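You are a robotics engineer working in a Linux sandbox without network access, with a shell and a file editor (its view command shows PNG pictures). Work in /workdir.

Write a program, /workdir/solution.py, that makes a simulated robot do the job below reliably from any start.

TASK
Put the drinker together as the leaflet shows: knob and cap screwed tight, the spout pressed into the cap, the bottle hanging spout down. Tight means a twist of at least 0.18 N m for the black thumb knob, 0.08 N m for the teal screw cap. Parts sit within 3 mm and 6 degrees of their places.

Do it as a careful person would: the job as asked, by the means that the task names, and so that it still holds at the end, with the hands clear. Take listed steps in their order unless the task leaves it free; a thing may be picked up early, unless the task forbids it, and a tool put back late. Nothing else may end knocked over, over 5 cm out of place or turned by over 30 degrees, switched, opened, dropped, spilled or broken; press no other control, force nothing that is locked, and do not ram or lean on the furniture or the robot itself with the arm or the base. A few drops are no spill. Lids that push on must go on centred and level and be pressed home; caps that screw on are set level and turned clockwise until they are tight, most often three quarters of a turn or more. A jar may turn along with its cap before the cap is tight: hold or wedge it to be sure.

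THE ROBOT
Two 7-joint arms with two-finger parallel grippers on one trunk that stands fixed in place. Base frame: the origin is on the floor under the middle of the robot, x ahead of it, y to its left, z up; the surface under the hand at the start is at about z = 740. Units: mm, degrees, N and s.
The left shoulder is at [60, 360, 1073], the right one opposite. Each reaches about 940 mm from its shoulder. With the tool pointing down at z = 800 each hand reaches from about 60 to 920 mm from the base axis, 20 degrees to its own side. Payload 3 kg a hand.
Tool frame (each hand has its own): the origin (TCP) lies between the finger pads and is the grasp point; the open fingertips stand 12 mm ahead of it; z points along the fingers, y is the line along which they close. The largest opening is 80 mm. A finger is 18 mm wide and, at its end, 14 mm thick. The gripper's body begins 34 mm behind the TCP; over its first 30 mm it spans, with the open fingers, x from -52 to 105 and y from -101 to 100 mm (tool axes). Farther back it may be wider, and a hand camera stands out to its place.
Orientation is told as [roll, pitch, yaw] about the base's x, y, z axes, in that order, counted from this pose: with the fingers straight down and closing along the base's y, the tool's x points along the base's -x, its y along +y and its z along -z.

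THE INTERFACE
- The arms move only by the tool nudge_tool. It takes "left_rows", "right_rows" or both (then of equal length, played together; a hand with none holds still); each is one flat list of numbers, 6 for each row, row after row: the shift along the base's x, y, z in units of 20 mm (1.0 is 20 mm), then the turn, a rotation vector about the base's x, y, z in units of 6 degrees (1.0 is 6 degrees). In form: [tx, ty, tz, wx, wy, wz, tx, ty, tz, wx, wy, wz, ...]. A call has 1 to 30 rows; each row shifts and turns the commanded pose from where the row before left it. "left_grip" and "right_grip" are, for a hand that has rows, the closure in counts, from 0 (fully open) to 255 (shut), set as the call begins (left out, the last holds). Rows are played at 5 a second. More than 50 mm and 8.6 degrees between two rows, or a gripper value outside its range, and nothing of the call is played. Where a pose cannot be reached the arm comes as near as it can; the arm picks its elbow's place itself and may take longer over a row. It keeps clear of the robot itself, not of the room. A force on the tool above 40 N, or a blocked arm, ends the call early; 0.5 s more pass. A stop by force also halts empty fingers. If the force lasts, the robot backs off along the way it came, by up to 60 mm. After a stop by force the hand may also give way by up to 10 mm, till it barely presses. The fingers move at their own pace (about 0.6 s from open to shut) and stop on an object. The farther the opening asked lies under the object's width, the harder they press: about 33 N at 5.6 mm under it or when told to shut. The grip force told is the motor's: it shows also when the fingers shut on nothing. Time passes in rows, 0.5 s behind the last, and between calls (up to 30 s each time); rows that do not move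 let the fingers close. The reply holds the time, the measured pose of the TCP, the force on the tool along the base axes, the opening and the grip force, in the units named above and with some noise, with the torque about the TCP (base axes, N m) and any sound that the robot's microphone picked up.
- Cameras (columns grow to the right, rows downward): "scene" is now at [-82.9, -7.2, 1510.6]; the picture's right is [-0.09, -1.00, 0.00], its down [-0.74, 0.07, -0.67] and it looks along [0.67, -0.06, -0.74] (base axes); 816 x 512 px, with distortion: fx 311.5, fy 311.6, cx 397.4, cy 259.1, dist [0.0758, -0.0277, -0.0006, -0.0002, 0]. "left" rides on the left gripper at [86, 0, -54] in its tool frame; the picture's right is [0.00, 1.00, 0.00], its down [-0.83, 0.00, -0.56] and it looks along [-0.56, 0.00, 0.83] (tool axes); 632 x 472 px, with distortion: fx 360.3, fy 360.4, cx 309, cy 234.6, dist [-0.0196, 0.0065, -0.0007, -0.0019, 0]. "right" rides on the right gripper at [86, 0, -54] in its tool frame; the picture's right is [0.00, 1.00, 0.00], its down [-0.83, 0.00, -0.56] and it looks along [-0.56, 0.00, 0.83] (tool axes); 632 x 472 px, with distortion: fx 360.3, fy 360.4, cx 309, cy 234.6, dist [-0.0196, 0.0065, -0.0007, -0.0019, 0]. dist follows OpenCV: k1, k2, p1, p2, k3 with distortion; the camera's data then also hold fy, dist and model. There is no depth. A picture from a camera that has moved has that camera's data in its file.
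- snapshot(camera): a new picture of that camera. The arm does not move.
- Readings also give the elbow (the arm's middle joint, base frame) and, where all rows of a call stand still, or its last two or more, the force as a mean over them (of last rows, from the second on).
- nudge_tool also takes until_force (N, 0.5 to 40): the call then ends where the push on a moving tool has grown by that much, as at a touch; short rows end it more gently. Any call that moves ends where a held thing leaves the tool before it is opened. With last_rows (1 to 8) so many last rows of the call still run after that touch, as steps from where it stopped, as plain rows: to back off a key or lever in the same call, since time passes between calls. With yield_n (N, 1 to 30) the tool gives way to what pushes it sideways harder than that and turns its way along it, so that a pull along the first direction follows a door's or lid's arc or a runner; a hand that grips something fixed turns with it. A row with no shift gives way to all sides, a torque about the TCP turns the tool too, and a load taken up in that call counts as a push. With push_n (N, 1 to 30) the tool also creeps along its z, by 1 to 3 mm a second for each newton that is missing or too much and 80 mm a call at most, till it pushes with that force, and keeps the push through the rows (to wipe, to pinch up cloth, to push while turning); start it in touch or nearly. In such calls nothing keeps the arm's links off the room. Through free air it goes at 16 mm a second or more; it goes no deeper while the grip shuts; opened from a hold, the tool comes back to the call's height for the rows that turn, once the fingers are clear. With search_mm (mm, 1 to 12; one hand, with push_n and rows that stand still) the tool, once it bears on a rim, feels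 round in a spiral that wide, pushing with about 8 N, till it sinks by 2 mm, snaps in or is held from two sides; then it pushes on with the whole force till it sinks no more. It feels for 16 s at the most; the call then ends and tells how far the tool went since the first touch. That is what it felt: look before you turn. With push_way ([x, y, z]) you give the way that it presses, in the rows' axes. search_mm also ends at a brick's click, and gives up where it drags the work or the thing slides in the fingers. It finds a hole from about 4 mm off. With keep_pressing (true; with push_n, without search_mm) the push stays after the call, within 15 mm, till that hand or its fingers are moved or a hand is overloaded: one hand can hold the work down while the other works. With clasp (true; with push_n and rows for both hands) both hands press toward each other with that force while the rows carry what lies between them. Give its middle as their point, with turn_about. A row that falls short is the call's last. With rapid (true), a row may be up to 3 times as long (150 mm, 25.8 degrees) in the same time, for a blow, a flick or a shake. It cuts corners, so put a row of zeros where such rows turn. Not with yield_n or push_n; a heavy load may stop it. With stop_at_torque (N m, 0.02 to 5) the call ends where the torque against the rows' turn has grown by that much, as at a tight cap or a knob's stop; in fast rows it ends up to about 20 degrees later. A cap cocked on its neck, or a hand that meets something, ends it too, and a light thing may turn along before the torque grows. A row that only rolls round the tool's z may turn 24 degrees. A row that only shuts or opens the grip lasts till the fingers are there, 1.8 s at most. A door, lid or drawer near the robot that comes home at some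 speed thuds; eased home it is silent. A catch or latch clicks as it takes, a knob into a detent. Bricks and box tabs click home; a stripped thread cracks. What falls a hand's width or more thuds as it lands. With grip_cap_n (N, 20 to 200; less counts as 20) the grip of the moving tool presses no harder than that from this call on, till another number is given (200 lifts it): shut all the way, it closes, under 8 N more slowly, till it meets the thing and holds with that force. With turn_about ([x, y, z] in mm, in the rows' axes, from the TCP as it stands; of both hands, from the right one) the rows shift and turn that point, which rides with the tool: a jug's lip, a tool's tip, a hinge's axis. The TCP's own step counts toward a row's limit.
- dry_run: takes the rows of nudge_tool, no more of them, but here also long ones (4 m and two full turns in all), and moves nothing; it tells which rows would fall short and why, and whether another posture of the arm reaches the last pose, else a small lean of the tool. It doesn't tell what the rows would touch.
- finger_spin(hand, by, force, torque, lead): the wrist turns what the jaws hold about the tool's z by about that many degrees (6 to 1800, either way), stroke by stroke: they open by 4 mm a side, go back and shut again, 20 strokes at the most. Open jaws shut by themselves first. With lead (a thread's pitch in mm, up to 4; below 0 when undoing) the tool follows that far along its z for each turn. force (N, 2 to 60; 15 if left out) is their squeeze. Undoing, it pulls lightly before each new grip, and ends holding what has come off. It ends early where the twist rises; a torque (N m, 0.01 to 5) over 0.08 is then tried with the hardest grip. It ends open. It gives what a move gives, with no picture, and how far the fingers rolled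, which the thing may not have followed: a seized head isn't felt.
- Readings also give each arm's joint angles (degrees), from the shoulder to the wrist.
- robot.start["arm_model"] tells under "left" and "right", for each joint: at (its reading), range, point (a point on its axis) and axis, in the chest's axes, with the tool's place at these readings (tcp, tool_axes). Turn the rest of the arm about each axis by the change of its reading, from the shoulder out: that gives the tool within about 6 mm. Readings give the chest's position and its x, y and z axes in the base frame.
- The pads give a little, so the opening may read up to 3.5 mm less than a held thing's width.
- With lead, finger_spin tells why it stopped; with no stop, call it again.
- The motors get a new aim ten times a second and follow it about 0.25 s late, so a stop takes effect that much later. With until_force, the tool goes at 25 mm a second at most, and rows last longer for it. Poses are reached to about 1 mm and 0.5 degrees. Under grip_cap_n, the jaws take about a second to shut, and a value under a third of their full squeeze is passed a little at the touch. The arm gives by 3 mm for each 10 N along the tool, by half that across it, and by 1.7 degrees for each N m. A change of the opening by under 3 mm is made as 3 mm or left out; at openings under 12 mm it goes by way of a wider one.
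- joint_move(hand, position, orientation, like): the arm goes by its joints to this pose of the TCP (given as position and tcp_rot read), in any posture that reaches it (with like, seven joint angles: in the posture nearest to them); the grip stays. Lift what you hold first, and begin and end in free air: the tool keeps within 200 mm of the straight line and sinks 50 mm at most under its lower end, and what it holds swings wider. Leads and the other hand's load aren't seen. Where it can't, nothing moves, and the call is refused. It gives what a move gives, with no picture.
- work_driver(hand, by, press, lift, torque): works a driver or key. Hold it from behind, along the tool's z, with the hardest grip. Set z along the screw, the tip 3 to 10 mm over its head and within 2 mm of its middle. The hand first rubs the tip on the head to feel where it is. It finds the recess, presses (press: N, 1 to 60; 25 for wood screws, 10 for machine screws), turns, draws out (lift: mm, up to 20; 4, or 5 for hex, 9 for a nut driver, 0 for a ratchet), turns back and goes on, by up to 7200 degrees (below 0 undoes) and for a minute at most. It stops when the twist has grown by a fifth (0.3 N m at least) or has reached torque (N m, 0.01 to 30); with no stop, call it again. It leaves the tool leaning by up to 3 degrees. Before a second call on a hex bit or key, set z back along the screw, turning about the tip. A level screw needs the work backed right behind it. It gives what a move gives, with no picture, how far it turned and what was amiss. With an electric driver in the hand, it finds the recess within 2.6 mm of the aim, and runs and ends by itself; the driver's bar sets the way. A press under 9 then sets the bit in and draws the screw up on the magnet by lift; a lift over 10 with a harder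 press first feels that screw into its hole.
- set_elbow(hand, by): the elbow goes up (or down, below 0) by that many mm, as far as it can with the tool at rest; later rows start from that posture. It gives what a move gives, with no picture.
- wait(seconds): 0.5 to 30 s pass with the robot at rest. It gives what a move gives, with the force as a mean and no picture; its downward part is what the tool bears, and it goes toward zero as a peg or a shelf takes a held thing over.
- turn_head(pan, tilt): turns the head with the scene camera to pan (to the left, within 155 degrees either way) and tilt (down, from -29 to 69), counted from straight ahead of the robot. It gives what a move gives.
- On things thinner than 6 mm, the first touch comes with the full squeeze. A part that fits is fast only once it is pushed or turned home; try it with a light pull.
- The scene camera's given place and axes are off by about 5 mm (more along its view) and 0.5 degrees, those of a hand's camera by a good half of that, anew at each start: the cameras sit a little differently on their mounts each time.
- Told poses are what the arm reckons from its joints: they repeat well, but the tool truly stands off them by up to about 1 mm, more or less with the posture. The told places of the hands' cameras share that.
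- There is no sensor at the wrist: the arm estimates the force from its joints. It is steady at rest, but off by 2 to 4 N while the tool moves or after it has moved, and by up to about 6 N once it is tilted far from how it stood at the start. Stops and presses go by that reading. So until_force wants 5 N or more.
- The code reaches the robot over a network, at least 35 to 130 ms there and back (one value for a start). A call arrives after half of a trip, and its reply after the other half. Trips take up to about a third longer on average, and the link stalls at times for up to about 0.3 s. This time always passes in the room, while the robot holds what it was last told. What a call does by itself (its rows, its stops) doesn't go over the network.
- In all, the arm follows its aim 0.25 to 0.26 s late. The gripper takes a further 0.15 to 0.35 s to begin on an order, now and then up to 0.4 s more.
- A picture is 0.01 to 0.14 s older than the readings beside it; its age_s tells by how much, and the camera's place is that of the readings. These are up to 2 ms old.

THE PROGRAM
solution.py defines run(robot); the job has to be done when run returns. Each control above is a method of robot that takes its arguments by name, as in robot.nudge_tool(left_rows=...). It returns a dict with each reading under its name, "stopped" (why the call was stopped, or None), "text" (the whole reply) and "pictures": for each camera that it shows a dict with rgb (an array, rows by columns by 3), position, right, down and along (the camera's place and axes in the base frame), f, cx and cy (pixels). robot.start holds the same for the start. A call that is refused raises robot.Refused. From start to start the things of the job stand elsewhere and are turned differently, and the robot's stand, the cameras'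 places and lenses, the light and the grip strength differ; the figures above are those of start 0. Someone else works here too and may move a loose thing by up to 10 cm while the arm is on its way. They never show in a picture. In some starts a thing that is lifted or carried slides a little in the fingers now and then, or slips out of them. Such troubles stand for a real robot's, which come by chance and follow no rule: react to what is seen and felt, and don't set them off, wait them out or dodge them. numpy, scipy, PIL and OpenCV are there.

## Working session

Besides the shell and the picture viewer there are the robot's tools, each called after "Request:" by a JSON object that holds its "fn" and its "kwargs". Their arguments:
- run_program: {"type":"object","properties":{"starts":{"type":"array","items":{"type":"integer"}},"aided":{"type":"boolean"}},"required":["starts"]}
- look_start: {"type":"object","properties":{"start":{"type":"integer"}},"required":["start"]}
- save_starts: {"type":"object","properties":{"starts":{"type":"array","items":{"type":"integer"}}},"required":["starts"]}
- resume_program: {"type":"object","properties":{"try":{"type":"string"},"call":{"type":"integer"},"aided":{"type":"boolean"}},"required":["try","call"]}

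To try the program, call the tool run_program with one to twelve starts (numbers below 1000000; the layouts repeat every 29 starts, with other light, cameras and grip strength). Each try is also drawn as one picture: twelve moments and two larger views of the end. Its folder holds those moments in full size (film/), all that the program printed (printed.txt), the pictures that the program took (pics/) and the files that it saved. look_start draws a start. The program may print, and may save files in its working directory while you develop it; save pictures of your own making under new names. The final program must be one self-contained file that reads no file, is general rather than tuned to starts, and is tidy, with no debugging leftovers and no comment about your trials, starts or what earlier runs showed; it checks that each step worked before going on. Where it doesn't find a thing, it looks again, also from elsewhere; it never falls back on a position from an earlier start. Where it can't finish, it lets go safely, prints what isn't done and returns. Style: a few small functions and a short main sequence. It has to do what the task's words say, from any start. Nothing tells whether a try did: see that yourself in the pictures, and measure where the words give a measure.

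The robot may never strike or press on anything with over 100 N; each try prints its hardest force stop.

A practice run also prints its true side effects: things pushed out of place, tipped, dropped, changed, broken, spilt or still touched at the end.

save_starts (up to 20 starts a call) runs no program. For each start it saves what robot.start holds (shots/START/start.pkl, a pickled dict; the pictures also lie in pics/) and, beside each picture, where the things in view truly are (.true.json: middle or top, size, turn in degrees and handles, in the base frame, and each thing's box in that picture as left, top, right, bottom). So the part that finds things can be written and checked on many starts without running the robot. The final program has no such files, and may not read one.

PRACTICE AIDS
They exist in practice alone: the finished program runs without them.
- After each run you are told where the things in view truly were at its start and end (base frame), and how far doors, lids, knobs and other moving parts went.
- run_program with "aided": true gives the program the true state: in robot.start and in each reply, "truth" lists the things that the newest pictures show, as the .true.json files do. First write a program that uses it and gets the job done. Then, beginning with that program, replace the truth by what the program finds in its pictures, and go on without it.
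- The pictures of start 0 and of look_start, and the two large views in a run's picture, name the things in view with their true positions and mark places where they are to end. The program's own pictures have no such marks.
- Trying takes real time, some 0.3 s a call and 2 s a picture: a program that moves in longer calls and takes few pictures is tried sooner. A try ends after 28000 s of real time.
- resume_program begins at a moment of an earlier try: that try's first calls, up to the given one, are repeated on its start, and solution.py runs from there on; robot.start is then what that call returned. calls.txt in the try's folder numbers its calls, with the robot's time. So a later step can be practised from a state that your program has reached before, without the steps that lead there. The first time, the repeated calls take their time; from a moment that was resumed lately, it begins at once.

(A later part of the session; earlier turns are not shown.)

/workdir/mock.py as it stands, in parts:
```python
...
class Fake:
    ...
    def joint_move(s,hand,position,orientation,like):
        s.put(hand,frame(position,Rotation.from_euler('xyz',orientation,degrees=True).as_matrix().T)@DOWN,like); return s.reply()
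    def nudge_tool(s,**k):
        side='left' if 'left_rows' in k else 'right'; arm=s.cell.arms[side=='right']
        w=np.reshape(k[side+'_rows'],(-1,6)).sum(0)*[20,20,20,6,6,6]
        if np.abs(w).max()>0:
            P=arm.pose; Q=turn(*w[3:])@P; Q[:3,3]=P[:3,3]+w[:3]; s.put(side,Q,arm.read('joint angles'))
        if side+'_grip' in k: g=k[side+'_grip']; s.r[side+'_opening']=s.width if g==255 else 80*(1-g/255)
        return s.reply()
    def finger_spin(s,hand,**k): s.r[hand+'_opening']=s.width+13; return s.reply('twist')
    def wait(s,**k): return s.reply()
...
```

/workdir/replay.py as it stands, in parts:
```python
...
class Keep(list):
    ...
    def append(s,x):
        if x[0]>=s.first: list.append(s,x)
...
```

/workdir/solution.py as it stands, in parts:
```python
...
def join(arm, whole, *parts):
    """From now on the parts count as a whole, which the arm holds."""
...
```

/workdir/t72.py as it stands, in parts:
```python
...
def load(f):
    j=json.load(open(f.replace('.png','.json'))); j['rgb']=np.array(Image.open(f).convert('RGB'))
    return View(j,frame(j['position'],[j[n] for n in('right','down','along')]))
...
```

```bash
cd /workdir; grep -h "finge [lr]" runs/050_start8*/trace.txt | cut -c1-520 | head -24; echo; grep -B6 "spout slipped" runs/*/trace.txt | cut -c1-260 | head -120
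```

```text
   #511 900s finge r [561.8 -39.9 877.2] [ 0.   0.7 44.2] F [-0.8  1.3  0.2] M [-0.21, -0.08, -0.11] op 38.9 {'by': 720, 'torque': 0.24, 'lead': 1} fingers rolled: 720.0 | strokes: 6
   #513 953s finge r [560.9 -40.8 875.5] [-0.1  0.3 43. ] F [-0.7  0.   0.3] M [0.06, -0.1, 0.0] op 38.9 {'by': 720, 'torque': 0.24, 'lead': 1} fingers rolled: 720.0 | strokes: 6
   #515 1007s finge r [560.9 -40.9 876. ] [ 0.2 -0.2 42.7] F [0.4 1.9 1.6] M [-0.05, 0.1, -0.16] op 38.9 {'by': 720, 'torque': 0.24, 'lead': 1} fingers rolled: 720.0 | strokes: 6
   #517 1022s finge r [561.9 -40.  877.1] [-0.2  0.  17.9] F [0.  0.8 1. ] M [-0.18, 0.1, 0.02] op 38.8 {'by': 720, 'torque': 0.24, 'lead': 1} fingers rolled: 9.0 | strokes: 2 | stopped: the twist at the wrist rose to the torque asked for
   #519 1034s finge r [561.5 -40.5 877.1] [-0.1  0.1 14.5] F [-0.8  0.6 -1. ] M [-0.06, -0.08, -0.11] op 38.8 {'by': 30, 'torque': 0.3, 'lead': 1} fingers rolled: 1.0 | strokes: 2 | stopped: the twist at the wrist rose to the torque asked for
   #579 1150s finge r [ 461.1 -186.1  861.8] [ -0.1  -0.5 -72.3] F [-0.1  1.1  0.1] M [-0.03, 0.12, -0.07] op 45.4 {'by': 450, 'torque': 0.1, 'lead': 3} fingers rolled: 450.0 | strokes: 4
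   #599 1224s finge r [ 493.9   54.2 1019.4] [-99.7  88.6 170.1] F [ 3.8 -1.7 -3.3] M [0.44, 0.03, 0.39] op 45.6 {'by': 720, 'torque': 0.18, 'lead': 3} fingers rolled: 552.0 | strokes: 5 | stopped: the twist at the wrist rose to the torque asked for
   #341 600s finge r [562.1 -40.8 878.7] [ 0.2  0.6 29.1] F [2.1 1.4 0.4] M [-0.05, 0.26, -0.08] op 39.4 {'by': 720, 'torque': 0.24, 'lead': 1} fingers rolled: 720.0 | strokes: 6
   #343 654s finge r [561.8 -41.1 876.5] [ 0.6  0.6 28.9] F [ 1.6 -0.6  0.1] M [0.28, 0.22, 0.06] op 39.4 {'by': 720, 'torque': 0.24, 'lead': 1} fingers rolled: 720.0 | strokes: 6
   #345 708s finge r [561.5 -41.1 875.6] [ 0.2  0.5 28.3] F [ 1.7  0.6 -1. ] M [0.13, 0.19, -0.02] op 40.0 {'by': 720, 'torque': 0.24, 'lead': 1} fingers rolled: 720.0 | strokes: 6
   #347 723s finge r [563.1 -40.9 876.7] [ 0.  -0.2 -5.9] F [ 2.5 -0.1  0.4] M [0.02, 0.16, -0.02] op 38.9 {'by': 720, 'torque': 0.24, 'lead': 1} fingers rolled: 18.0 | strokes: 2 | stopped: the twist at the wrist rose to the torque asked for
   #349 740s finge r [561.8 -41.4 876.4] [  0.   -0.5 -39.8] F [1.3 0.3 0.2] M [0.07, -0.06, 0.09] op 38.9 {'by': 30, 'torque': 0.3, 'lead': 1} fingers rolled: 30.0 | strokes: 2
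   #409 857s finge r [ 499.8 -334.7  861.2] [ -0.2  -0.6 -94.5] F [0.3 0.2 0.9] M [0.12, 0.16, 0.07] op 45.5 {'by': 450, 'torque': 0.1, 'lead': 3} fingers rolled: 450.0 | strokes: 4
   #429 943s finge r [ 494.3   54.8 1021.8] [90.2 -4.7 -0.1] F [3.4 0.1 1.1] M [-0.08, -0.3, 0.18] op 45.5 {'by': 720, 'torque': 0.18, 'lead': 3} fingers rolled: 604.0 | strokes: 6 | stopped: the twist at the wrist rose to the torque asked for
   #446 784s finge l [610.5  59.4 877.2] [  0.    0.4 164.5] F [ 0.6 -1.5  0. ] M [0.14, 0.23, -0.07] op 40.0 {'by': 720, 'torque': 0.24, 'lead': 1} fingers rolled: 720.0 | strokes: 5
   #448 836s finge l [610.8  59.1 874.4] [ -0.1   0.  164.5] F [0.3 1.  0.8] M [-0.18, 0.04, -0.14] op 38.7 {'by': 720, 'torque': 0.24, 'lead': 1} fingers rolled: 720.0 | strokes: 5
   #450 888s finge l [610.3  60.  874.4] [  0.    0.4 164.7] F [-0.6  0.1 -1.5] M [-0.16, 0.47, 0.06] op 38.9 {'by': 720, 'torque': 0.24, 'lead': 1} fingers rolled: 720.0 | strokes: 5
   #452 903s finge l [611.2  59.2 876.7] [  0.1   0.  139.7] F [ 0.9 -0.5 -1.1] M [0.17, 0.34, 0.14] op 38.7 {'by': 720, 'torque': 0.24, 'lead': 1} fingers rolled: 12.0 | strokes: 2 | stopped: the twist at the wrist rose to the torque asked for
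   #454 916s finge l [610.7  59.1 876.7] [  0.    0.1 132.9] F [ 1.3 -1.3 -0.9] M [0.23, 0.37, 0.17] op 38.7 {'by': 30, 'torque': 0.3, 'lead': 1} fingers rolled: 2.0 | strokes: 2 | stopped: the twist at the wrist rose to the torque asked for
   #512 1032s finge r [ 605.4 -272.   860.3] [ -0.5   0.2 -87.4] F [ 1.2 -0.4  0.5] M [0.0, -0.08, 0.12] op 45.6 {'by': 450, 'torque': 0.1, 'lead': 3} fingers rolled: 450.0 | strokes: 4
   #533 1118s finge r [ 542.  -146.  1020.3] [90.2 -7.5 -0.5] F [-1.1  3.   5.2] M [-0.31, 0.06, -0.28] op 46.1 {'by': 720, 'torque': 0.18, 'lead': 3} fingers rolled: 604.0 | strokes: 6 | stopped: the twist at the wrist rose to the torque asked for

runs/024_start36/trace.txt-   #433 997s nudge r [ 590.3 -287.   892.4] [  0.1  -1.4 -77.6] F [ 1.6  0.  -2. ] M [-0.09, 0.3, 0.07] op 6.2  
runs/024_start36/trace.txt-   #434 1000s joint r [ 519.9 -394.7 1107.1] [-0.1 -0.1 -0.1] F [ 2.2  0.2 -0.8] M [0.01, 0.42, -0.08] op 6.1  
runs/024_start36/trace.txt-   #435 1004s joint l [ 492.9  -79.5 1022.6] [ 162.7   89.9 -107.1] F [ 2.3 -0.2 -1.8] M [0.0, 0.09, 0.32] op 41.3  
runs/024_start36/trace.txt- @437 judge shut bottle n0 v1 score 0.59 err [0.  0.7 0.3] tilt 92/92 at [ 493. -101. 1022.] 0.6s
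runs/024_start36/trace.txt- in hand shut bottle: origin [  1.6   0.3 -29.1] change [ 1.3  0.3 -2. ] turn [ 0.5 -2.1  0. ]
runs/024_start36/trace.txt-   #438 1009s joint r [ 497.2 -255.6 1027.4] [  0.4   1.4 -85.1] F [ 0.4 -1.2 -0.4] M [0.11, 0.16, 0.2] op 0.0  heard: thud | stopped (right hand): the held thing left the tool; the commanded pose is now the measured one
runs/024_start36/trace.txt:!! TROUBLE the spout slipped out of the fingers
--
runs/025_start92/trace.txt-   #387 909s joint l [641.3 214.6 964. ] [-25.8  19.7  21. ] F [ 1.2 -0.4  0.9] M [0.2, 0.17, 0.01] op 41.1  
runs/025_start92/trace.txt-   #388 911s joint l [604.   44.5 982.8] [-40.9  52.6  32.8] F [ 0.4 -0.8  0.1] M [0.2, 0.36, -0.02] op 41.1  
runs/025_start92/trace.txt-   #389 913s joint l [ 580.3  -79.5 1022.1] [-1.1 90.  88.9] F [ 0.1 -1.4  0.2] M [0.04, 0.47, 0.01] op 41.1  
runs/025_start92/trace.txt- @391 judge shut bottle n0 v1 score 0.53 err [ 0.4 -1.3 -0.4] tilt 91/90 at [ 580. -101. 1022.] 0.7s
runs/025_start92/trace.txt- in hand shut bottle: origin [  0.2   0.1 -27.4] change [ 0.4  0.1 -0.2] turn [ 0.1 -0.5 -0. ]
runs/025_start92/trace.txt-   #392 918s joint r [ 597.  -269.5 1018.5] [-12.7   0.  -77.7] F [ 0.1 -0.2  1.3] M [-0.1, 0.19, 0.1] op 0.0  heard: thud | stopped (right hand): the held thing left the tool; the commanded pose is now the measured one
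runs/025_start92/trace.txt:!! TROUBLE the spout slipped out of the fingers
--
runs/025_start92/trace.txt-   #417 954s nudge r [ 592.4 -304.7  772.4] [ 0.1 -0.9 84.1] F [0.8 1.3 0.9] M [-0.27, 0.24, 0.21] op 5.9 {'right_grip': 255} 
runs/025_start92/trace.txt-   #418 955s nudge r [ 592.3 -304.8  801.5] [ 0.1 -0.9 84.1] F [ 0.3 -0.3  0.8] M [-0.05, 0.19, 0.01] op 5.9  
runs/025_start92/trace.txt- @420 judge spout n0 v1 score 0.32 err [ 0.2 -0.6  0.5] tilt 90/90 at [ 591. -312.  795.] 0.8s
runs/025_start92/trace.txt- in hand spout: origin [28.5 -0.   6.3] change [-0.1 -0.  -0.3] turn [-0.   0.4 -0.1]
runs/025_start92/trace.txt-   #421 958s nudge r [ 592.3 -304.4  892.3] [ 0.1 -0.9 84.1] F [-0.4  0.2 -0.9] M [-0.06, 0.12, 0.06] op 5.9  
runs/025_start92/trace.txt-   #422 960s joint r [ 636.3 -345.7  928.4] [ 0.5 -0.5 43.7] F [-0.7 -0.5  0.3] M [0.11, 0.15, 0.15] op 0.0  heard: thud | stopped (right hand): the held thing left the tool; the commanded pose is now the measured one
runs/025_start92/trace.txt:!! TROUBLE the spout slipped out of the fingers
--
runs/025_start92/trace.txt-   #496 1084s nudge r [ 550.7 -133.8  772.3] [  -0.1   -1.8 -167.8] F [-0.7 -0.9  0.9] M [0.13, 0.16, 0.07] op 5.9 {'right_grip': 255} 
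runs/025_start92/trace.txt-   #497 1085s nudge r [ 550.6 -133.8  801.7] [  -0.1   -1.8 -167.8] F [-0.4 -0.6 -0.6] M [-0.03, 0.21, 0.06] op 5.9  
runs/025_start92/trace.txt- @499 judge spout n0 v1 score 0.31 err [-0.1  0.   0.9] tilt 89/91 at [ 558. -132.  795.] 0.6s
runs/025_start92/trace.txt- in hand spout: origin [28.3 -0.   5.9] change [-0.2 -0.  -0.3] turn [0.  0.5 0. ]
runs/025_start92/trace.txt-   #500 1088s nudge r [ 550.5 -133.9  892.1] [  -0.1   -1.8 -167.8] F [0.3 0.6 0. ] M [-0.12, 0.28, 0.08] op 5.9  
runs/025_start92/trace.txt-   #501 1090s joint r [ 588.  -181.4  907.9] [  1.2  -1.1 151.6] F [ 0.6 -0.1  0. ] M [-0.07, 0.28, 0.14] op 0.0  heard: thud | stopped (right hand): the held thing left the tool; the commanded pose is now the measured one
runs/025_start92/trace.txt:!! TROUBLE the spout slipped out of the fingers
--
runs/026_start106/trace.txt-   #343 813s joint l [471.1 308.2 952.7] [-17.2  25.2  26. ] F [-2.  -0.9  1. ] M [-0.3, -0.04, -0.15] op 41.5  
runs/026_start106/trace.txt-   #344 814s joint l [457.5 223.1 967.3] [-26.   57.2  44.6] F [-2.3  0.   1.4] M [-0.38, -0.14, -0.06] op 41.5  
runs/026_start106/trace.txt-   #345 816s joint l [ 493.2  170.1 1021.7] [ 76.7  90.  166.7] F [-1.7 -2.   0.8] M [-0.63, 0.06, 0.01] op 41.5  
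runs/026_start106/trace.txt- @347 judge shut bottle n0 v1 score 0.45 err [ 0.3 -0.2 -0.2] tilt 90/89 at [ 493.  148. 1022.] 0.6s
runs/026_start106/trace.txt- in hand shut bottle: origin [  0.1   0.1 -27.3] change [-0.3  0.1 -0. ] turn [ 0.1  0.5 -0. ]
runs/026_start106/trace.txt-   #348 820s joint r [ 550.1 -325.7  983.6] [ 7.6 -0.3 68.3] F [ 0.3  1.8 -0.5] M [-0.2, -0.14, 0.21] op 0.0  heard: thud | stopped (right hand): the held thing left the tool; the commanded pose is now the measured one
runs/026_start106/trace.txt:!! TROUBLE the spout slipped out of the fingers
--
runs/026_start112/trace.txt-   #414 908s nudge r [ 511.4 -115.7  771.3] [  0.3  -1.6 157. ] F [-2.5  0.1  0.8] M [0.18, -0.32, -0.19] op 15.8 {'right_grip': 255} 
runs/026_start112/trace.txt-   #415 910s nudge r [ 510.5 -114.8  800.9] [  0.3  -1.6 157. ] F [-2.1  0.5 -1. ] M [0.07, -0.27, -0.02] op 15.8  
runs/026_start112/trace.txt- @417 judge spout n0 v1 score 0.44 err [ 2.8 -1.1  1.3] tilt 97/90 at [ 504. -112.  795.] 0.6s
runs/026_start112/trace.txt- in hand spout: origin [16.  -0.1  1.9] change [ 3.6 -0.1 -4.3] turn [0.1 9.1 0. ]
runs/026_start112/trace.txt-   #418 916s nudge r [ 511.2 -115.4  952.5] [  0.3  -1.6 157. ] F [-2.2 -1.1 -0.7] M [0.2, -0.16, -0.21] op 15.8  
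runs/026_start112/trace.txt-   #419 918s joint r [ 444.4 -178.9  924.9] [ 28.6 -11.4  71.1] F [-1.9  1.  -0.2] M [0.08, -0.1, -0.06] op 0.0  heard: thud | stopped (right hand): the held thing left the tool; the commanded pose is now the measured one
runs/026_start112/trace.txt:!! TROUBLE the spout slipped out of the fingers
--
runs/028_start132/trace.txt-   #371 827s joint l [472.6 273.9 954.3] [-17.3  25.   25.3] F [-2.4 -2.  -1.6] M [0.22, -0.28, -0.03] op 40.8  
runs/028_start132/trace.txt-   #372 829s joint l [457.8 180.8 969.8] [-27.2  57.1  42.9] F [-1.7  0.1 -2.6] M [0.11, -0.04, 0.06] op 40.8  
runs/028_start132/trace.txt-   #373 830s joint l [ 493.   119.9 1022.2] [-85.2  90.    4.8] F [-2.5 -1.1 -4.9] M [-0.11, 0.23, 0.51] op 40.8  
runs/028_start132/trace.txt- @375 judge shut bottle n0 v1 score 0.40 err [ 0.  -0.5 -0.1] tilt 90/90 at [ 493.   98. 1022.] 0.6s
runs/028_start132/trace.txt- in hand shut bottle: origin [  0.2   0.1 -27.3] change [0.3 0.1 0.1] turn [ 0.1 -0.3  0. ]
runs/028_start132/trace.txt-   #376 835s joint r [ 551.3 -321.5  989. ] [10.4  0.3 93.4] F [-0.5  1.4  0.4] M [-0.07, 0.03, -0.05] op 0.0  heard: thud | stopped (right hand): the held thing left the tool; the commanded pose is now the measured one
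runs/028_start132/trace.txt:!! TROUBLE the spout slipped out of the fingers
--
runs/028_start133/trace.txt-   #512 1123s joint r [ 702.1 -171.3  802.3] [  0.   -1.1 -47.3] F [0.7 0.5 1.7] M [0.03, 0.1, 0.04] op 15.9  
runs/028_start133/trace.txt- @514 judge spout n1 v1 score 0.50 err [ 0.5 -0.5  0.3] tilt 89/90 at [ 697. -165.  765.] 0.1s
runs/028_start133/trace.txt-   #515 1125s joint r [ 702.2 -171.2  793.6] [  0.   -1.1 -48.2] F [0.2 0.2 1.6] M [0.06, 0.03, 0.01] op 15.9  
runs/028_start133/trace.txt-   #516 1127s nudge r [ 703.  -172.   771.6] [  0.   -1.1 -48.2] F [-0.5  0.4  2.2] M [0.04, 0.06, 0.06] op 15.9 {'until_force': 8} 
runs/028_start133/trace.txt-   #517 1128s nudge r [ 702.9 -172.   771.6] [  0.   -1.1 -48.2] F [-0.1  0.8  2. ] M [0.0, 0.07, 0.02] op 6.2 {'right_grip': 255} 
runs/028_start133/trace.txt-   #518 1129s nudge r [ 702.2 -171.7  801.6] [  0.   -1.1 -48.2] F [ 0.1  1.8 -0.5] M [-0.16, 0.11, -0.09] op 0.0  stopped in row 3 (right hand): the held thing left the tool; the commanded pose is now the measured one
runs/028_start133/trace.txt:!! TROUBLE the spout slipped out of the fingers
--
runs/028_start133/trace.txt-   #547 1175s joint l [641.1 216.1 964.1] [-29.9 -11.  -31.6] F [0.5 1.1 3.8] M [0.08, 0.13, -0.15] op 40.5  
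runs/028_start133/trace.txt-   #548 1176s joint l [604.3  45.7 982. ] [-46.5 -48.1 -44.7] F [2.  3.4 1.8] M [-0.22, 0.19, -0.5] op 40.8  
runs/028_start133/trace.txt-   #549 1178s joint l [ 579.9  -79.5 1022. ] [-38.8 -89.9 -51.4] F [ 2.3 -0.7  2.5] M [-0.06, 0.22, -0.74] op 40.5  
runs/028_start133/trace.txt- @551 judge shut bottle n0 v1 score 0.61 err [-0.1  0.3  0.2] tilt 93/92 at [ 580. -100. 1020.] 0.7s
runs/028_start133/trace.txt- in hand shut bottle: origin [ -0.4  -0.  -29.4] change [-0.8 -0.  -1.6] turn [ 0.   2.4 -0. ]
runs/028_start133/trace.txt-   #552 1183s joint r [ 619.9 -297.3 1005.7] [  0.6   1.2 -55.9] F [-0.6  1.7  0.2] M [-0.12, -0.08, -0.07] op 0.0  heard: thud | stopped (right hand): the held thing left the tool; the commanded pose is now the measured one
runs/028_start133/trace.txt:!! TROUBLE the spout slipped out of the fingers
--
runs/028_start139/trace.txt-   #371 816s nudge r [ 436.2 -266.   771.9] [  0.1  13.9 -60.6] F [-0.6  2.3  3.8] M [-0.25, -0.12, 0.27] op 15.6 {'right_grip': 255} 
runs/028_start139/trace.txt-   #372 817s nudge r [ 436.4 -266.4  801. ] [  0.   13.9 -60.6] F [-0.4  2.1  0.9] M [-0.09, -0.1, 0.13] op 15.6  
runs/028_start139/trace.txt- @374 judge spout n0 v1 score 0.35 err [-0.  -0.8 -0.4] tilt 91/90 at [ 432. -258.  795.] 0.5s
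runs/028_start139/trace.txt- in hand spout: origin [-12.9   0.    3.3] change [-0.  0.  0.] turn [-0.   0.3  0. ]
runs/028_start139/trace.txt-   #375 821s nudge r [ 436.9 -265.5  892.5] [  0.   13.9 -60.6] F [-2.   0.9  1.1] M [0.07, -0.09, 0.08] op 15.6  
runs/028_start139/trace.txt-   #376 823s joint r [ 490.6 -168.4  893.6] [-0.3 13.2 11.7] F [0.1 2.5 1.9] M [-0.25, -0.07, 0.3] op 0.0  heard: thud | stopped (right hand): the held thing left the tool; the commanded pose is now the measured one
runs/028_start139/trace.txt:!! TROUBLE the spout slipped out of the fingers
--
runs/035_start421/trace.txt-   #393 951s nudge l [730.6  95.5 772. ] [   0.2   -1.8 -162.1] F [ 0.3 -1.1  0.9] M [0.09, 0.03, -0.03] op 6.1 {'left_grip': 255} 
runs/035_start421/trace.txt-   #394 952s nudge l [731.   95.8 801. ] [   0.1   -1.9 -162.1] F [ 0.3  1.  -0.7] M [-0.01, 0.05, -0.06] op 6.1  
runs/035_start421/trace.txt- @396 judge spout n0 v1 score 0.28 err [-0.4  0.2  0.2] tilt 89/91 at [739.  98. 795.] 0.9s
runs/035_start421/trace.txt- in hand spout: origin [28.9 -0.   6.2] change [-0.1 -0.  -0.4] turn [-0.   0.6 -0. ]
runs/035_start421/trace.txt-   #397 956s nudge l [730.6  96.  892.3] [   0.2   -1.9 -162.1] F [ 1.  -0.9 -0.5] M [0.09, 0.15, 0.07] op 6.1  
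runs/035_start421/trace.txt-   #398 959s joint l [632.4 417.1 970.1] [-0.2 -0.1 -8. ] F [-1.2 -0.4  0. ] M [0.15, -0.14, -0.05] op 0.0  heard: thud | stopped (left hand): the held thing left the tool; the commanded pose is now the measured one
runs/035_start421/trace.txt:!! TROUBLE the spout slipped out of the fingers
```

```bash
cd /workdir; cat > twist_test.py <<'E'
import numpy as np
from scipy.spatial.transform import Rotation as R
def run(robot):
    s=robot.start
    hand=[h for h in('left','right') if 35<s[h+'_opening']<50 and s[h+'_gripper_force']<3]
    hand=min(hand,key=lambda h:s[h+'_position'][2])
    z=R.from_euler('xyz',s[hand+'_tcp_rot'],degrees=True).apply([0,0,-1])
    def mean(n=16):
        return np.mean([np.dot(robot.wait(seconds=0.5)[hand+'_moment'],z) for _ in range(n)])
    def go(deg,**k):
        return robot.nudge_tool(**{hand+'_rows':[0,0,0,*(z*deg/12)]*2},**k)
    go(0,**{hand+'_grip':255}); go(0)
    zero=mean(); total=0
    print(hand,np.round(z,2),'zero',round(zero,3))
    out=[]
    for d in [1]*4+[-1]*10+[-3]*6:
        r=go(d); total+=d
        out.append(f"{total}:{mean()-zero:.2f}")
    print(' '.join(out))
E
cp twist_test.py solution.py; sed -n 212,220p runs/058_start944/calls.txt; sed -n 291,297p runs/058_start944/calls.txt
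```

```text
212 524.9 s finger_spin
213 525.8 s joint_move
214 538.1 s finger_spin
215 538.9 s joint_move
216 540.2 s nudge_tool
217 541.9 s joint_move
218 543.0 s wait
219 543.2 s snapshot
220 547.0 s joint_move
291 681.3 s nudge_tool
292 683.1 s nudge_tool
293 742.7 s finger_spin
294 743.7 s nudge_tool
295 745.1 s nudge_tool
296 748.8 s joint_move
297 749.9 s wait
```

Request:
{"fn": "resume_program", "kwargs": {"try": "runs/058_start944", "call": 215, "aided": true}}

```text
start 944: the program ran to its end; ended at 944 s after 358 calls; force stops 0; side effects: drinker knob is still touched; picture: runs/059_start944/film.png
truly, at the start (base frame, mm): steel drip dish middle [394.0, 71.0, 764.0], turned 160.0 degrees; square wooden sleeve middle [473.0, 248.0, 785.0], turned -5.0 degrees; ring bracket middle [592.0, 165.0, 766.0], turned 150.0 degrees; drinker bottle middle [431.0, -252.0, 807.0], turned 110.0 degrees; black thumb knob middle [518.0, -2.0, 765.0], turned -162.0 degrees; teal screw cap middle [630.0, -98.0, 769.0], turned 64.0 degrees; steel spout middle [373.0, -122.0, 765.0], turned -131.0 degrees; drinker stand middle [523.0, -90.0, 814.0], turned -90.0 degrees; drinker leaflet middle [815.0, -172.0, 873.0], turned -90.0 degrees; drinker kit board middle [523.0, -90.0, 759.0], turned -90.0 degrees
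truly, at the end (base frame, mm): steel drip dish middle [506.0, -91.0, 778.0], turned 87.0 degrees; square wooden sleeve middle [561.0, -90.0, 799.0], turned -89.0 degrees; ring bracket middle [528.0, -90.0, 843.0], turned -90.0 degrees; drinker bottle middle [431.0, -252.0, 807.0], turned 110.0 degrees; black thumb knob middle [561.0, -90.0, 867.0], turned -132.0 degrees; teal screw cap middle [630.0, -98.0, 769.0], turned 64.0 degrees; steel spout middle [372.0, -121.0, 765.0], turned 139.0 degrees; drinker stand middle [523.0, -90.0, 814.0], turned -90.0 degrees; drinker kit board middle [523.0, -90.0, 759.0], turned -90.0 degrees; drinker leaflet middle [815.0, -172.0, 873.0], turned -90.0 degrees
right [ 0. -0. -1.] zero 0.05
1:-0.10 2:-0.11 3:-0.09 4:-0.14 3:0.05 2:0.05 1:0.03 0:0.01 -1:0.10 -2:0.18 -3:0.17 -4:0.13 -5:-0.00 -6:0.16 -9:0.21 -12:-0.03 -15:0.04 -18:0.27 -21:0.14 -24:0.05
```

Request:
{"fn": "resume_program", "kwargs": {"try": "runs/058_start944", "call": 293, "aided": true}}

```text
start 944: the program ran to its end; ended at 1147 s after 358 calls; force stops 0; side effects: drinker bottle is still touched; drinker cap is still touched; picture: runs/060_start944/film.png
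truly, at the start (base frame, mm): steel drip dish middle [394.0, 71.0, 764.0], turned 160.0 degrees; square wooden sleeve middle [473.0, 248.0, 785.0], turned -5.0 degrees; ring bracket middle [592.0, 165.0, 766.0], turned 150.0 degrees; drinker bottle middle [431.0, -252.0, 807.0], turned 110.0 degrees; black thumb knob middle [518.0, -2.0, 765.0], turned -162.0 degrees; teal screw cap middle [630.0, -98.0, 769.0], turned 64.0 degrees; steel spout middle [373.0, -122.0, 765.0], turned -131.0 degrees; drinker stand middle [523.0, -90.0, 814.0], turned -90.0 degrees; drinker leaflet middle [815.0, -172.0, 873.0], turned -90.0 degrees; drinker kit board middle [523.0, -90.0, 759.0], turned -90.0 degrees
truly, at the end (base frame, mm): steel drip dish middle [506.0, -91.0, 778.0], turned 86.0 degrees; square wooden sleeve middle [561.0, -90.0, 799.0], turned -90.0 degrees; ring bracket middle [528.0, -90.0, 843.0], turned -90.0 degrees; drinker bottle middle [493.0, 55.0, 1026.0], turned -179.0 degrees; black thumb knob middle [561.0, -90.0, 867.0], turned -156.0 degrees; teal screw cap middle [493.0, 7.0, 1026.0], turned -1.0 degrees; steel spout middle [372.0, -121.0, 765.0], turned 139.0 degrees; drinker stand middle [523.0, -90.0, 814.0], turned -90.0 degrees; drinker kit board middle [523.0, -90.0, 759.0], turned -90.0 degrees; drinker leaflet middle [815.0, -172.0, 873.0], turned -90.0 degrees
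right [ 0.01  1.   -0.01] zero 0.291
1:-0.37 2:-0.38 3:-0.47 4:-0.32 3:-0.06 2:0.08 1:0.31 0:0.38 -1:0.08 -2:0.21 -3:0.15 -4:0.11 -5:0.21 -6:0.14 -9:0.03 -12:0.07 -15:0.16 -18:0.14 -21:0.07 -24:0.12
```

```bash
cd /workdir; cp final_v7.py solution.py
```

```text
(no output)
```

```bash
cd /workdir; python3 - <<'E'
import glob,re
for f in sorted(glob.glob('runs/*/trace.txt')):
    out=[]
    for l in open(f):
        if ' finge ' in l and "'lead': 1" in l:
            m=re.search(r"'by': (-?\d+), 'torque': ([\d.]+).*?rolled: (-?[\d.]+) \| strokes: (\d+)(.*)",l)
            if m: out.append(f"{m[2]}:{m[3][:-2]}/{m[4]}{'*' if 'twist' in m[5] else ''}{'?' if m[5].strip() and 'torque asked' not in m[5] else ''}")
    if out: print(f[5:-10],' '.join(out))
E
ls runs | head -40 | tr '\n' ' '
```

```text
017_start28 0.25:720/6 0.25:720/6 0.25:565/6*
018_start28 0.25:720/6 0.25:720/6 0.25:565/6* 0.1:1/2* 0.15:0/2* 0.2:0/2* 0.25:1/2* 0.3:1/2* 0.35:120/2 0.4:120/2 0.5:120/2 0.6:120/2 0.8:120/2
024_start0 0.24:720/6 0.24:720/6 0.24:720/6 0.24:27/2* 0.3:2/2*
024_start28 0.24:720/6 0.24:720/6 0.24:720/6 0.24:32/2* 0.3:1/2*
024_start36 0.24:720/6 0.24:720/6 0.24:720/6 0.24:11/2* 0.3:30/2
024_start37 0.24:720/5 0.24:720/5 0.24:720/5 0.24:2/2* 0.3:1/2*
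024_start41 0.24:720/6 0.24:720/6 0.24:720/6 0.24:11/2* 0.3:2/2*
025_start100 0.24:720/6 0.24:720/6 0.24:720/6 0.24:28/2* 0.3:30/1
025_start108 0.24:720/6 0.24:720/5 0.24:720/5 0.24:720/5 0.3:30/1 0.24:3/2* 0.3:2/2* 0.24:3/2* 0.3:30/1 0.24:2/2* 0.3:30/2 0.24:2/2* 0.3:30/2
025_start111 0.24:720/5 0.24:720/5 0.24:720/5 0.24:11/2* 0.3:2/2*
025_start112 0.24:720/5 0.24:720/5 0.24:720/5 0.24:2/2* 0.3:1/2*
025_start88 0.24:720/5 0.24:720/5 0.24:720/5 0.24:11/2* 0.3:30/2
025_start91 0.24:720/6 0.24:720/6 0.24:720/6 0.24:2/2* 0.3:30/1
025_start92 0.24:720/6 0.24:720/5 0.24:720/5 0.24:12/2* 0.3:1/2*
025_start93 0.24:720/5 0.24:720/5 0.24:720/5 0.24:2/2* 0.3:30/1
025_start97 0.24:720/6 0.24:720/6 0.24:720/6 0.24:185/4* 0.3:30/1
026_start106 0.24:720/5 0.24:720/5 0.24:720/5 0.24:11/2* 0.3:30/2
026_start107 0.24:720/5 0.24:720/5 0.24:720/5 0.24:11/2* 0.3:1/2*
026_start108 0.24:720/6 0.24:720/6 0.24:720/6 0.24:2/2* 0.3:2/2*
026_start112 0.24:720/5 0.24:720/5 0.24:720/5 0.24:12/2* 0.3:30/1
026_start114 0.24:720/5 0.24:720/5 0.24:720/5 0.24:2/2* 0.3:30/2
026_start115 0.24:720/6 0.24:720/6 0.24:720/6 0.24:12/2* 0.3:1/2*
026_start116 0.24:720/5 0.24:720/5 0.24:720/5 0.24:20/2* 0.3:1/2*
026_start118 0.24:720/6 0.24:720/6 0.24:720/6 0.24:11/2* 0.3:1/2*
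026_start119 0.24:720/6 0.24:720/6 0.24:720/6 0.24:27/2* 0.3:30/2
026_start89 0.24:720/6 0.24:720/6 0.24:701/7* 0.3:30/1
026_start93 0.24:720/5 0.24:720/5 0.24:720/5 0.24:11/2* 0.3:30/1
027_start116 0.24:720/6 0.24:720/6 0.24:720/6 0.24:2/2* 0.3:1/2*
027_start117 0.24:720/6 0.24:720/6 0.24:720/6 0.24:31/2* 0.3:1/2*
027_start120 0.24:720/6 0.24:720/6 0.24:720/6 0.24:1/2* 0.3:11/2*
027_start121 0.24:720/5 0.24:720/5 0.24:720/5 0.24:2/2* 0.3:30/1
027_start123 0.24:720/5 0.24:720/5 0.24:720/5 0.24:11/2* 0.3:30/2
027_start124 0.24:720/6 0.24:720/6 0.24:720/6 0.24:11/2* 0.3:1/2*
027_start125 0.24:720/5 0.24:720/5 0.24:720/5 0.24:11/2* 0.3:30/1
027_start128 0.24:720/5 0.24:720/5 0.24:720/5 0.24:12/2* 0.3:2/2*
027_start89 0.24:720/5 0.24:720/5 0.24:720/5 0.24:12/2* 0.3:1/2*
027_start93 0.24:720/6 0.24:720/6 0.24:720/6 0.24:21/2* 0.3:30/1
028_start126 0.24:720/5 0.24:720/5 0.24:720/5 0.24:12/2* 0.3:2/2*
028_start127 0.24:720/6 0.24:720/6 0.24:720/6 0.24:11/2* 0.3:2/2*
028_start129 0.24:720/6 0.24:720/6 0.24:720/6 0.24:11/2* 0.3:1/2*
028_start131 0.24:720/5 0.24:720/5 0.24:720/5 0.24:11/2* 0.3:30/1
028_start132 0.24:720/6 0.24:720/6 0.24:720/6 0.24:27/2* 0.3:1/2*
028_start133 0.24:720/5 0.24:720/5 0.24:720/5 0.24:2/2* 0.3:2/2*
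028_start134 0.24:720/5 0.24:720/5 0.24:720/5 0.24:28/2* 0.3:30/2
028_start135 0.24:720/6 0.24:720/6 0.24:720/6 0.24:234/7* 0.3:30/1
028_start136 0.24:720/5 0.24:720/5 0.24:720/5 0.24:2/2* 0.3:1/2*
028_start138 0.24:720/5 0.24:720/5 0.24:720/5 0.24:32/2* 0.3:30/1
028_start139 0.24:720/5 0.24:720/5 0.24:720/5 0.24:1/2* 0.3:30/1
029_start130 0.24:720/5 0.24:720/5 0.24:720/5 0.24:31/2* 0.3:1/2*
029_start131 0.24:720/5 0.24:720/5 0.24:720/5 0.24:11/2* 0.3:1/2*
029_start133 0.24:720/5 0.24:720/5 0.24:720/5 0.24:11/2* 0.3:30/1
029_start138 0.24:720/5 0.24:720/5 0.24:720/5 0.24:2/2* 0.3:30/1
029_start140 0.24:720/6 0.24:720/6 0.24:720/6 0.24:27/2* 0.3:1/2*
029_start141 0.24:720/5 0.24:720/5 0.24:720/5 0.24:11/2* 0.3:1/2*
029_start142 0.24:720/6 0.24:720/6 0.24:720/6 0.24:32/2* 0.3:1/2*
029_start143 0.24:720/5 0.24:720/5 0.24:720/5 0.24:11/2* 0.3:1/2*
029_start144 0.24:720/6 0.24:720/6 0.24:689/7* 0.3:30/2
029_start145 0.24:720/6 0.24:720/6 0.24:720/6 0.24:619/8 0.3:30/1 0.24:2/2* 0.3:30/1
029_start146 0.24:720/6 0.24:720/6 0.24:720/6 0.24:11/2* 0.3:30/1
029_start147 0.24:720/5 0.24:720/5 0.24:720/5 0.24:12/2* 0.3:2/2*
035_start353 0.24:720/5 0.24:720/5 0.24:720/5 0.24:1/2* 0.3:30/1
035_start401 0.24:720/6 0.24:720/6 0.24:720/6 0.24:11/2* 0.3:1/2*
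035_start406 0.24:720/6 0.24:720/6 0.24:720/6 0.24:2/2* 0.3:1/2*
035_start411 0.24:720/5 0.24:720/5 0.24:720/5 0.24:12/2* 0.3:1/2*
035_start416 0.24:720/5 0.24:720/5 0.24:720/5 0.24:11/2* 0.3:2/2*
035_start421 0.24:720/6 0.24:720/6 0.24:720/6 0.24:12/2* 0.3:30/1
035_start426 0.24:720/5 0.24:720/5 0.24:720/5 0.24:2/2* 0.3:1/2*
035_start431 0.24:720/5 0.24:720/5 0.24:720/5 0.24:12/2* 0.3:2/2*
042_start507 0.24:720/5 0.24:720/5 0.24:720/5 0.24:27/2* 0.3:30/2
043_start507 0.24:720/5 0.24:720/5 0.24:720/5 0.24:31/2* 0.3:1/2*
043_start511 0.24:720/5 0.24:720/5 0.24:720/5 0.24:27/2* 0.3:2/2*
043_start543 0.24:720/6 0.24:720/6 0.24:720/6 0.24:11/2* 0.3:2/2*
044_start572 0.24:720/5 0.24:720/5 0.24:720/5 0.24:720/5 0.24:720/5 0.24:720/5 0.24:720/6 0.24:720/6 0.24:720/6 0.24:12/2* 0.3:1/2*
044_start688 0.24:720/6 0.24:720/5 0.24:720/5 0.24:720/5 0.24:720/5 0.24:720/5 0.24:720/5 0.24:720/5 0.24:720/5 0.24:11/2* 0.3:1/2*
046_start819 0.24:720/5 0.24:720/5 0.24:720/5 0.24:11/2* 0.3:30/1
046_start823 0.24:720/6 0.24:720/6 0.24:720/6 0.24:2/2* 0.3:30/1
050_start813 0.24:720/6 0.24:720/6 0.24:720/6 0.24:9/2* 0.3:1/2*
050_start831 0.24:720/6 0.24:720/6 0.24:720/6 0.24:18/2* 0.3:30/2
050_start839 0.24:720/5 0.24:720/5 0.24:720/5 0.24:12/2* 0.3:2/2*
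054_start819 0.24:720/5 0.24:720/5 0.24:720/5 0.24:11/2* 0.3:30/1
054_start853 0.24:720/5 0.24:720/5 0.24:720/5 0.24:12/2* 0.3:1/2*
054_start871 0.24:720/6 0.24:720/6 0.24:720/6 0.24:11/2* 0.3:1/2*
054_start888 0.24:720/6 0.24:720/6 0.24:720/6 0.24:26/2* 0.3:30/2
002_start1 004_start0 005_start0 006_start28 007_start28 008_start10 008_start13 008_start19 008_start21 008_start25 008_start6 009_start30 009_start32 009_start36 009_start37 009_start41 009_start46 009_start49 009_start53 010_start0 011_start0 011_start13 012_start0 012_start13 013_start0 014_start58 014_start59 014_start60 014_start62 014_start64 014_start68 014_start71 014_start77 014_start78 014_start79 014_start82 014_start83 015_start0 015_start28 015_start30 
```

```bash
cd /workdir; cat > twist_test2.py <<'E'
import numpy as np
def run(robot):
    h='right'; s=robot.start; P,O=s[h+'_position'],s[h+'_tcp_rot']; J=s[h+'_joint angles']
    def ang():
        t=[t for t in robot.snapshot(camera=h).get('truth') or [] if 'knob' in t['name']]
        return t[0].get('turn',t[0]) if t else None
    def grip(g): return robot.nudge_tool(right_rows=[0]*6,right_grip=g)
    def home():
        grip(140); robot.joint_move(hand=h,position=P,orientation=O,like=J)
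    def hard(deg,**k):
        m0=grip(255)[h+'_moment'][2]; n=max(1,int(abs(deg)/3))
        r=robot.nudge_tool(right_rows=[0,0,0,0,0,-deg/n/6]*n,**k)
        d=r[h+'_tcp_rot'][2]-O[2]; home()
        print('hard',deg,k,'hand',round(d,1),'dM',round(r[h+'_moment'][2]-m0,2),'F',r[h+'_gripper_force'],'stop' if r['stopped'] else '-',r.get('heard'),'knob',ang())
    def spin(t,**k):
        r=robot.finger_spin(hand=h,by=90,torque=t,lead=1,**k); home()
        print('spin',t,k,[x for x in r['text'].split('\n') if 'roll' in x or 'strokes' in x],'stop' if r['stopped'] else '-','knob',ang())
    print('knob',ang())
    hard(30,stop_at_torque=0.18); hard(30,stop_at_torque=0.24); hard(30); hard(30); hard(-60)
    for t in 0.08,0.12,0.18,0.24: spin(t,force=60)
    hard(30)
E
cp twist_test2.py solution.py; python3 -c "
import json,glob
print(json.load(open(glob.glob('shots/600/pics/*scene*.true.json')[0])))" | cut -c1-700
```

```text
{'time_s': 0.0, 'things': [{'name': 'steel drip dish', 'centre': [516.0, 236.0, 764.0], 'size': [39.0, 39.0, 14.0], 'yaw': 99.0, 'tilt': 0, 'foot_top_z': [757.0, 771.0], 'box': [332, 274, 348, 288]}, {'name': 'square wooden sleeve', 'centre': [501.0, 93.0, 785.0], 'size': [24.0, 24.0, 56.0], 'yaw': 42.0, 'tilt': 0, 'foot_top_z': [757.0, 813.0], 'box': [384, 273, 397, 295]}, {'name': 'ring bracket', 'centre': [657.0, 386.0, 769.0], 'size': [52.0, 94.0, 32.0], 'yaw': -68.0, 'tilt': 25, 'foot_top_z': [732.0, 805.0], 'box': [292, 224, 311, 254]}, {'name': 'drinker bottle', 'centre': [681.0, -204.0, 807.0], 'size': [42.0, 42.0, 100.0], 'yaw': 65.0, 'tilt': 0, 'foot_top_z': [757.0, 857.0], 'box': 
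```

Request:
{"fn": "resume_program", "kwargs": {"try": "runs/058_start944", "call": 215, "aided": true}}

```text
start 944: the program ran to its end; ended at 640 s after 47 calls; force stops 0; side effects: none; picture: runs/061_start944/film.png
truly, at the start (base frame, mm): steel drip dish middle [394.0, 71.0, 764.0], turned 160.0 degrees; square wooden sleeve middle [473.0, 248.0, 785.0], turned -5.0 degrees; ring bracket middle [592.0, 165.0, 766.0], turned 150.0 degrees; drinker bottle middle [431.0, -252.0, 807.0], turned 110.0 degrees; black thumb knob middle [518.0, -2.0, 765.0], turned -162.0 degrees; teal screw cap middle [630.0, -98.0, 769.0], turned 64.0 degrees; steel spout middle [373.0, -122.0, 765.0], turned -131.0 degrees; drinker stand middle [523.0, -90.0, 814.0], turned -90.0 degrees; drinker leaflet middle [815.0, -172.0, 873.0], turned -90.0 degrees; drinker kit board middle [523.0, -90.0, 759.0], turned -90.0 degrees
truly, at the end (base frame, mm): steel drip dish middle [506.0, -90.0, 778.0], turned 85.0 degrees; square wooden sleeve middle [561.0, -90.0, 799.0], turned -91.0 degrees; ring bracket middle [528.0, -90.0, 843.0], turned -91.0 degrees; drinker bottle middle [431.0, -252.0, 807.0], turned 110.0 degrees; black thumb knob middle [561.0, -91.0, 867.0], turned -168.0 degrees; teal screw cap middle [630.0, -98.0, 769.0], turned 64.0 degrees; steel spout middle [372.0, -121.0, 765.0], turned 139.0 degrees; drinker stand middle [523.0, -90.0, 814.0], turned -91.0 degrees; drinker kit board middle [523.0, -90.0, 759.0], turned -90.0 degrees; drinker leaflet middle [815.0, -172.0, 873.0], turned -90.0 degrees
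knob {'name': 'black thumb knob', 'centre': [561.0, -90.0, 867.0], 'size': [26.0, 26.0, 17.0], 'yaw': -156.0, 'tilt': 0, 'foot_top_z': [859.0, 876.0]}
hard 30 {'stop_at_torque': 0.18} hand -0.9 dM -0.36 F 32.2 stop None knob {'name': 'black thumb knob', 'centre': [561.0, -90.0, 867.0], 'size': [26.0, 26.0, 17.0], 'yaw': -156.0, 'tilt': 0, 'foot_top_z': [859.0, 876.0]}
hard 30 {'stop_at_torque': 0.24} hand -0.3 dM -0.22 F 31.5 stop None knob {'name': 'black thumb knob', 'centre': [561.0, -90.0, 867.0], 'size': [26.0, 26.0, 17.0], 'yaw': -157.0, 'tilt': 0, 'foot_top_z': [859.0, 876.0]}
hard 30 {} hand -29.8 dM 0.12 F 32.1 - None knob {'name': 'black thumb knob', 'centre': [561.0, -90.0, 867.0], 'size': [26.0, 26.0, 17.0], 'yaw': -169.0, 'tilt': 0, 'foot_top_z': [859.0, 876.0]}
hard 30 {} hand -29.7 dM 0.47 F 31.7 - None knob {'name': 'black thumb knob', 'centre': [561.0, -90.0, 867.0], 'size': [26.0, 26.0, 17.0], 'yaw': -170.0, 'tilt': 0, 'foot_top_z': [859.0, 876.0]}
hard -60 {} hand 60.0 dM -0.21 F 32.0 - None knob {'name': 'black thumb knob', 'centre': [561.0, -89.0, 867.0], 'size': [26.0, 26.0, 17.0], 'yaw': -128.0, 'tilt': 0, 'foot_top_z': [859.0, 876.0]}
spin 0.08 {'force': 60} ['fingers rolled: 2.0', 'strokes: 2'] stop knob {'name': 'black thumb knob', 'centre': [561.0, -89.0, 867.0], 'size': [26.0, 26.0, 17.0], 'yaw': -133.0, 'tilt': 0, 'foot_top_z': [859.0, 876.0]}
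spin 0.12 {'force': 60} ['fingers rolled: 2.0', 'strokes: 2'] stop knob {'name': 'black thumb knob', 'centre': [561.0, -89.0, 867.0], 'size': [26.0, 26.0, 17.0], 'yaw': -141.0, 'tilt': 0, 'foot_top_z': [859.0, 876.0]}
spin 0.18 {'force': 60} ['fingers rolled: 2.0', 'strokes: 2'] stop knob {'name': 'black thumb knob', 'centre': [561.0, -89.0, 867.0], 'size': [26.0, 26.0, 17.0], 'yaw': -144.0, 'tilt': 0, 'foot_top_z': [859.0, 876.0]}
spin 0.24 {'force': 60} ['fingers rolled: 2.0', 'strokes: 2'] stop knob {'name': 'black thumb knob', 'centre': [561.0, -89.0, 867.0], 'size': [26.0, 26.0, 17.0], 'yaw': -154.0, 'tilt': 0, 'foot_top_z': [859.0, 876.0]}
hard 30 {} hand -29.8 dM 0.35 F 31.5 - None knob {'name': 'black thumb knob', 'centre': [561.0, -91.0, 867.0], 'size': [26.0, 26.0, 17.0], 'yaw': -168.0, 'tilt': 0, 'foot_top_z': [859.0, 876.0]}
```

```bash
cd /workdir; cp final_v7.py solution.py
```

```text
(no output)
```

```bash
cd /workdir; python3 - <<'E'
import glob,re,pickle
F=[]
for f in sorted(glob.glob('runs/0[2-5]*/log.pkl'))[::3]:
    try: log=pickle.load(open(f,'rb'))
    except Exception: continue
    v=[max(r['left_gripper_force'],r['right_gripper_force']) for n,k,r in log if isinstance(r,dict) and 'left_gripper_force' in r]
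    F.append(round(max(v)))
print(sorted(F))
o=[]
for f in sorted(glob.glob('runs/*/trace.txt')):
    out=[]
    for l in open(f):
        if ' finge ' in l and "'lead': 3" in l and "0.18" in l.split('{')[1][:30]:
            m=re.search(r"rolled: (-?[\d.]+) \| strokes: (\d+)(.*)",l)
            out.append(f"{m[1][:-2]}/{m[2]}{'*' if 'twist' in m[3] else ''}")
    if out: o.append('+'.join(out))
print(' '.join(o))
E
cat > twist_test3.py <<'E'
import numpy as np
def run(robot):
    h='right'; s=robot.start; P,O=s[h+'_position'],s[h+'_tcp_rot']; J=s[h+'_joint angles']
    def ang():
        t=[t for t in robot.snapshot(camera=h).get('truth') or [] if 'knob' in t['name']]
        return t[0]['yaw'] if t else None
    def grip(g): return robot.nudge_tool(right_rows=[0]*6,right_grip=g)
    def home():
        grip(140); robot.joint_move(hand=h,position=P,orientation=O,like=J)
    def hard(deg,**k):
        grip(255); n=max(1,int(abs(deg)/6))
        r=robot.nudge_tool(right_rows=[0,0,0,0,0,-deg/n/6]*n,**k); home()
        print('hard',deg,r.get('heard'),'knob',ang())
    def spin(by,t,**k):
        r=robot.finger_spin(hand=h,by=by,torque=t,lead=1,**k); home()
        print('spin',by,t,k,[x for x in r['text'].split('\n') if 'roll' in x or 'strokes' in x],'stop' if r['stopped'] else '-',r.get('heard'),'knob',ang())
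    hard(-70); hard(-70)
    spin(360,0.24); spin(120,0.24); spin(45,0.35,force=60); hard(30)
E
cp twist_test3.py solution.py
```

```text
[25, 26, 26, 27, 27, 29, 29, 30, 30, 31, 31, 33, 34, 34, 34, 34, 34, 34, 36, 37, 37, 37, 37, 38, 38, 39, 40, 41, 41, 42, 42, 44, 44, 44, 44, 45, 45]
500/6* 553/5* 475/5* 501/6* 553/5* 552/6* 501/5* 501/5* 526/6* 511/5* 601/6* 552/5* 449/5* 424/6* 455/5* 604/7* 609/7* 552/5* 553/5* 552/5* 604/7* 604/7* 552/6* 553/6* 552/5* 562/5* 604/6* 604/6* 604/6* 552/6* 629/7* 552/5* 553/6* 604/6* 605/7* 562/5* 532/5* 605/7* 552/5* 611/6* 552/5* 581/7* 629/7* 539/5* 559/5* 552/6* 609/7* 552/5* 611/6* 552/5* 552/6* 552/5* 553/5* 552/6* 553/5* 552/5* 604/6* 605/7* 553/6* 552/5* 560/5* 533/5* 584/6* 581/6* 552/6* 552/5* 552/5* 607/7* 552/6* 552/5* 527/5* 552/6* 552/5* 552/5* 604/6* 604/6* 552/5* 552/5* 551/6* 591/6*
```

Request:
{"fn": "resume_program", "kwargs": {"try": "runs/058_start944", "call": 215, "aided": true}}

```text
start 944: the program ran to its end; ended at 620 s after 27 calls; force stops 0; side effects: none; picture: runs/062_start944/film.png
truly, at the start (base frame, mm): steel drip dish middle [394.0, 71.0, 764.0], turned 160.0 degrees; square wooden sleeve middle [473.0, 248.0, 785.0], turned -5.0 degrees; ring bracket middle [592.0, 165.0, 766.0], turned 150.0 degrees; drinker bottle middle [431.0, -252.0, 807.0], turned 110.0 degrees; black thumb knob middle [518.0, -2.0, 765.0], turned -162.0 degrees; teal screw cap middle [630.0, -98.0, 769.0], turned 64.0 degrees; steel spout middle [373.0, -122.0, 765.0], turned -131.0 degrees; drinker stand middle [523.0, -90.0, 814.0], turned -90.0 degrees; drinker leaflet middle [815.0, -172.0, 873.0], turned -90.0 degrees; drinker kit board middle [523.0, -90.0, 759.0], turned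 -90.0 degrees
truly, at the end (base frame, mm): steel drip dish middle [506.0, -90.0, 778.0], turned 85.0 degrees; square wooden sleeve middle [561.0, -90.0, 799.0], turned -91.0 degrees; ring bracket middle [528.0, -90.0, 843.0], turned -91.0 degrees; drinker bottle middle [431.0, -252.0, 807.0], turned 110.0 degrees; black thumb knob middle [561.0, -90.0, 867.0], turned -168.0 degrees; teal screw cap middle [630.0, -98.0, 769.0], turned 64.0 degrees; steel spout middle [372.0, -121.0, 765.0], turned 139.0 degrees; drinker stand middle [523.0, -90.0, 814.0], turned -91.0 degrees; drinker kit board middle [523.0, -90.0, 759.0], turned -90.0 degrees; drinker leaflet middle [815.0, -172.0, 873.0], turned -90.0 degrees
hard -70 None knob -86.0
hard -70 None knob -15.0
spin 360 0.24 {} ['fingers rolled: 124.0', 'strokes: 4'] stop None knob -153.0
spin 120 0.24 {} ['fingers rolled: 2.0', 'strokes: 2'] stop None knob -158.0
spin 45 0.35 {'force': 60} ['fingers rolled: 1.0', 'strokes: 2'] stop None knob -162.0
hard 30 None knob -168.0
```

```bash
cd /workdir; cp final_v7.py solution.py
```

```text
(no output)
```

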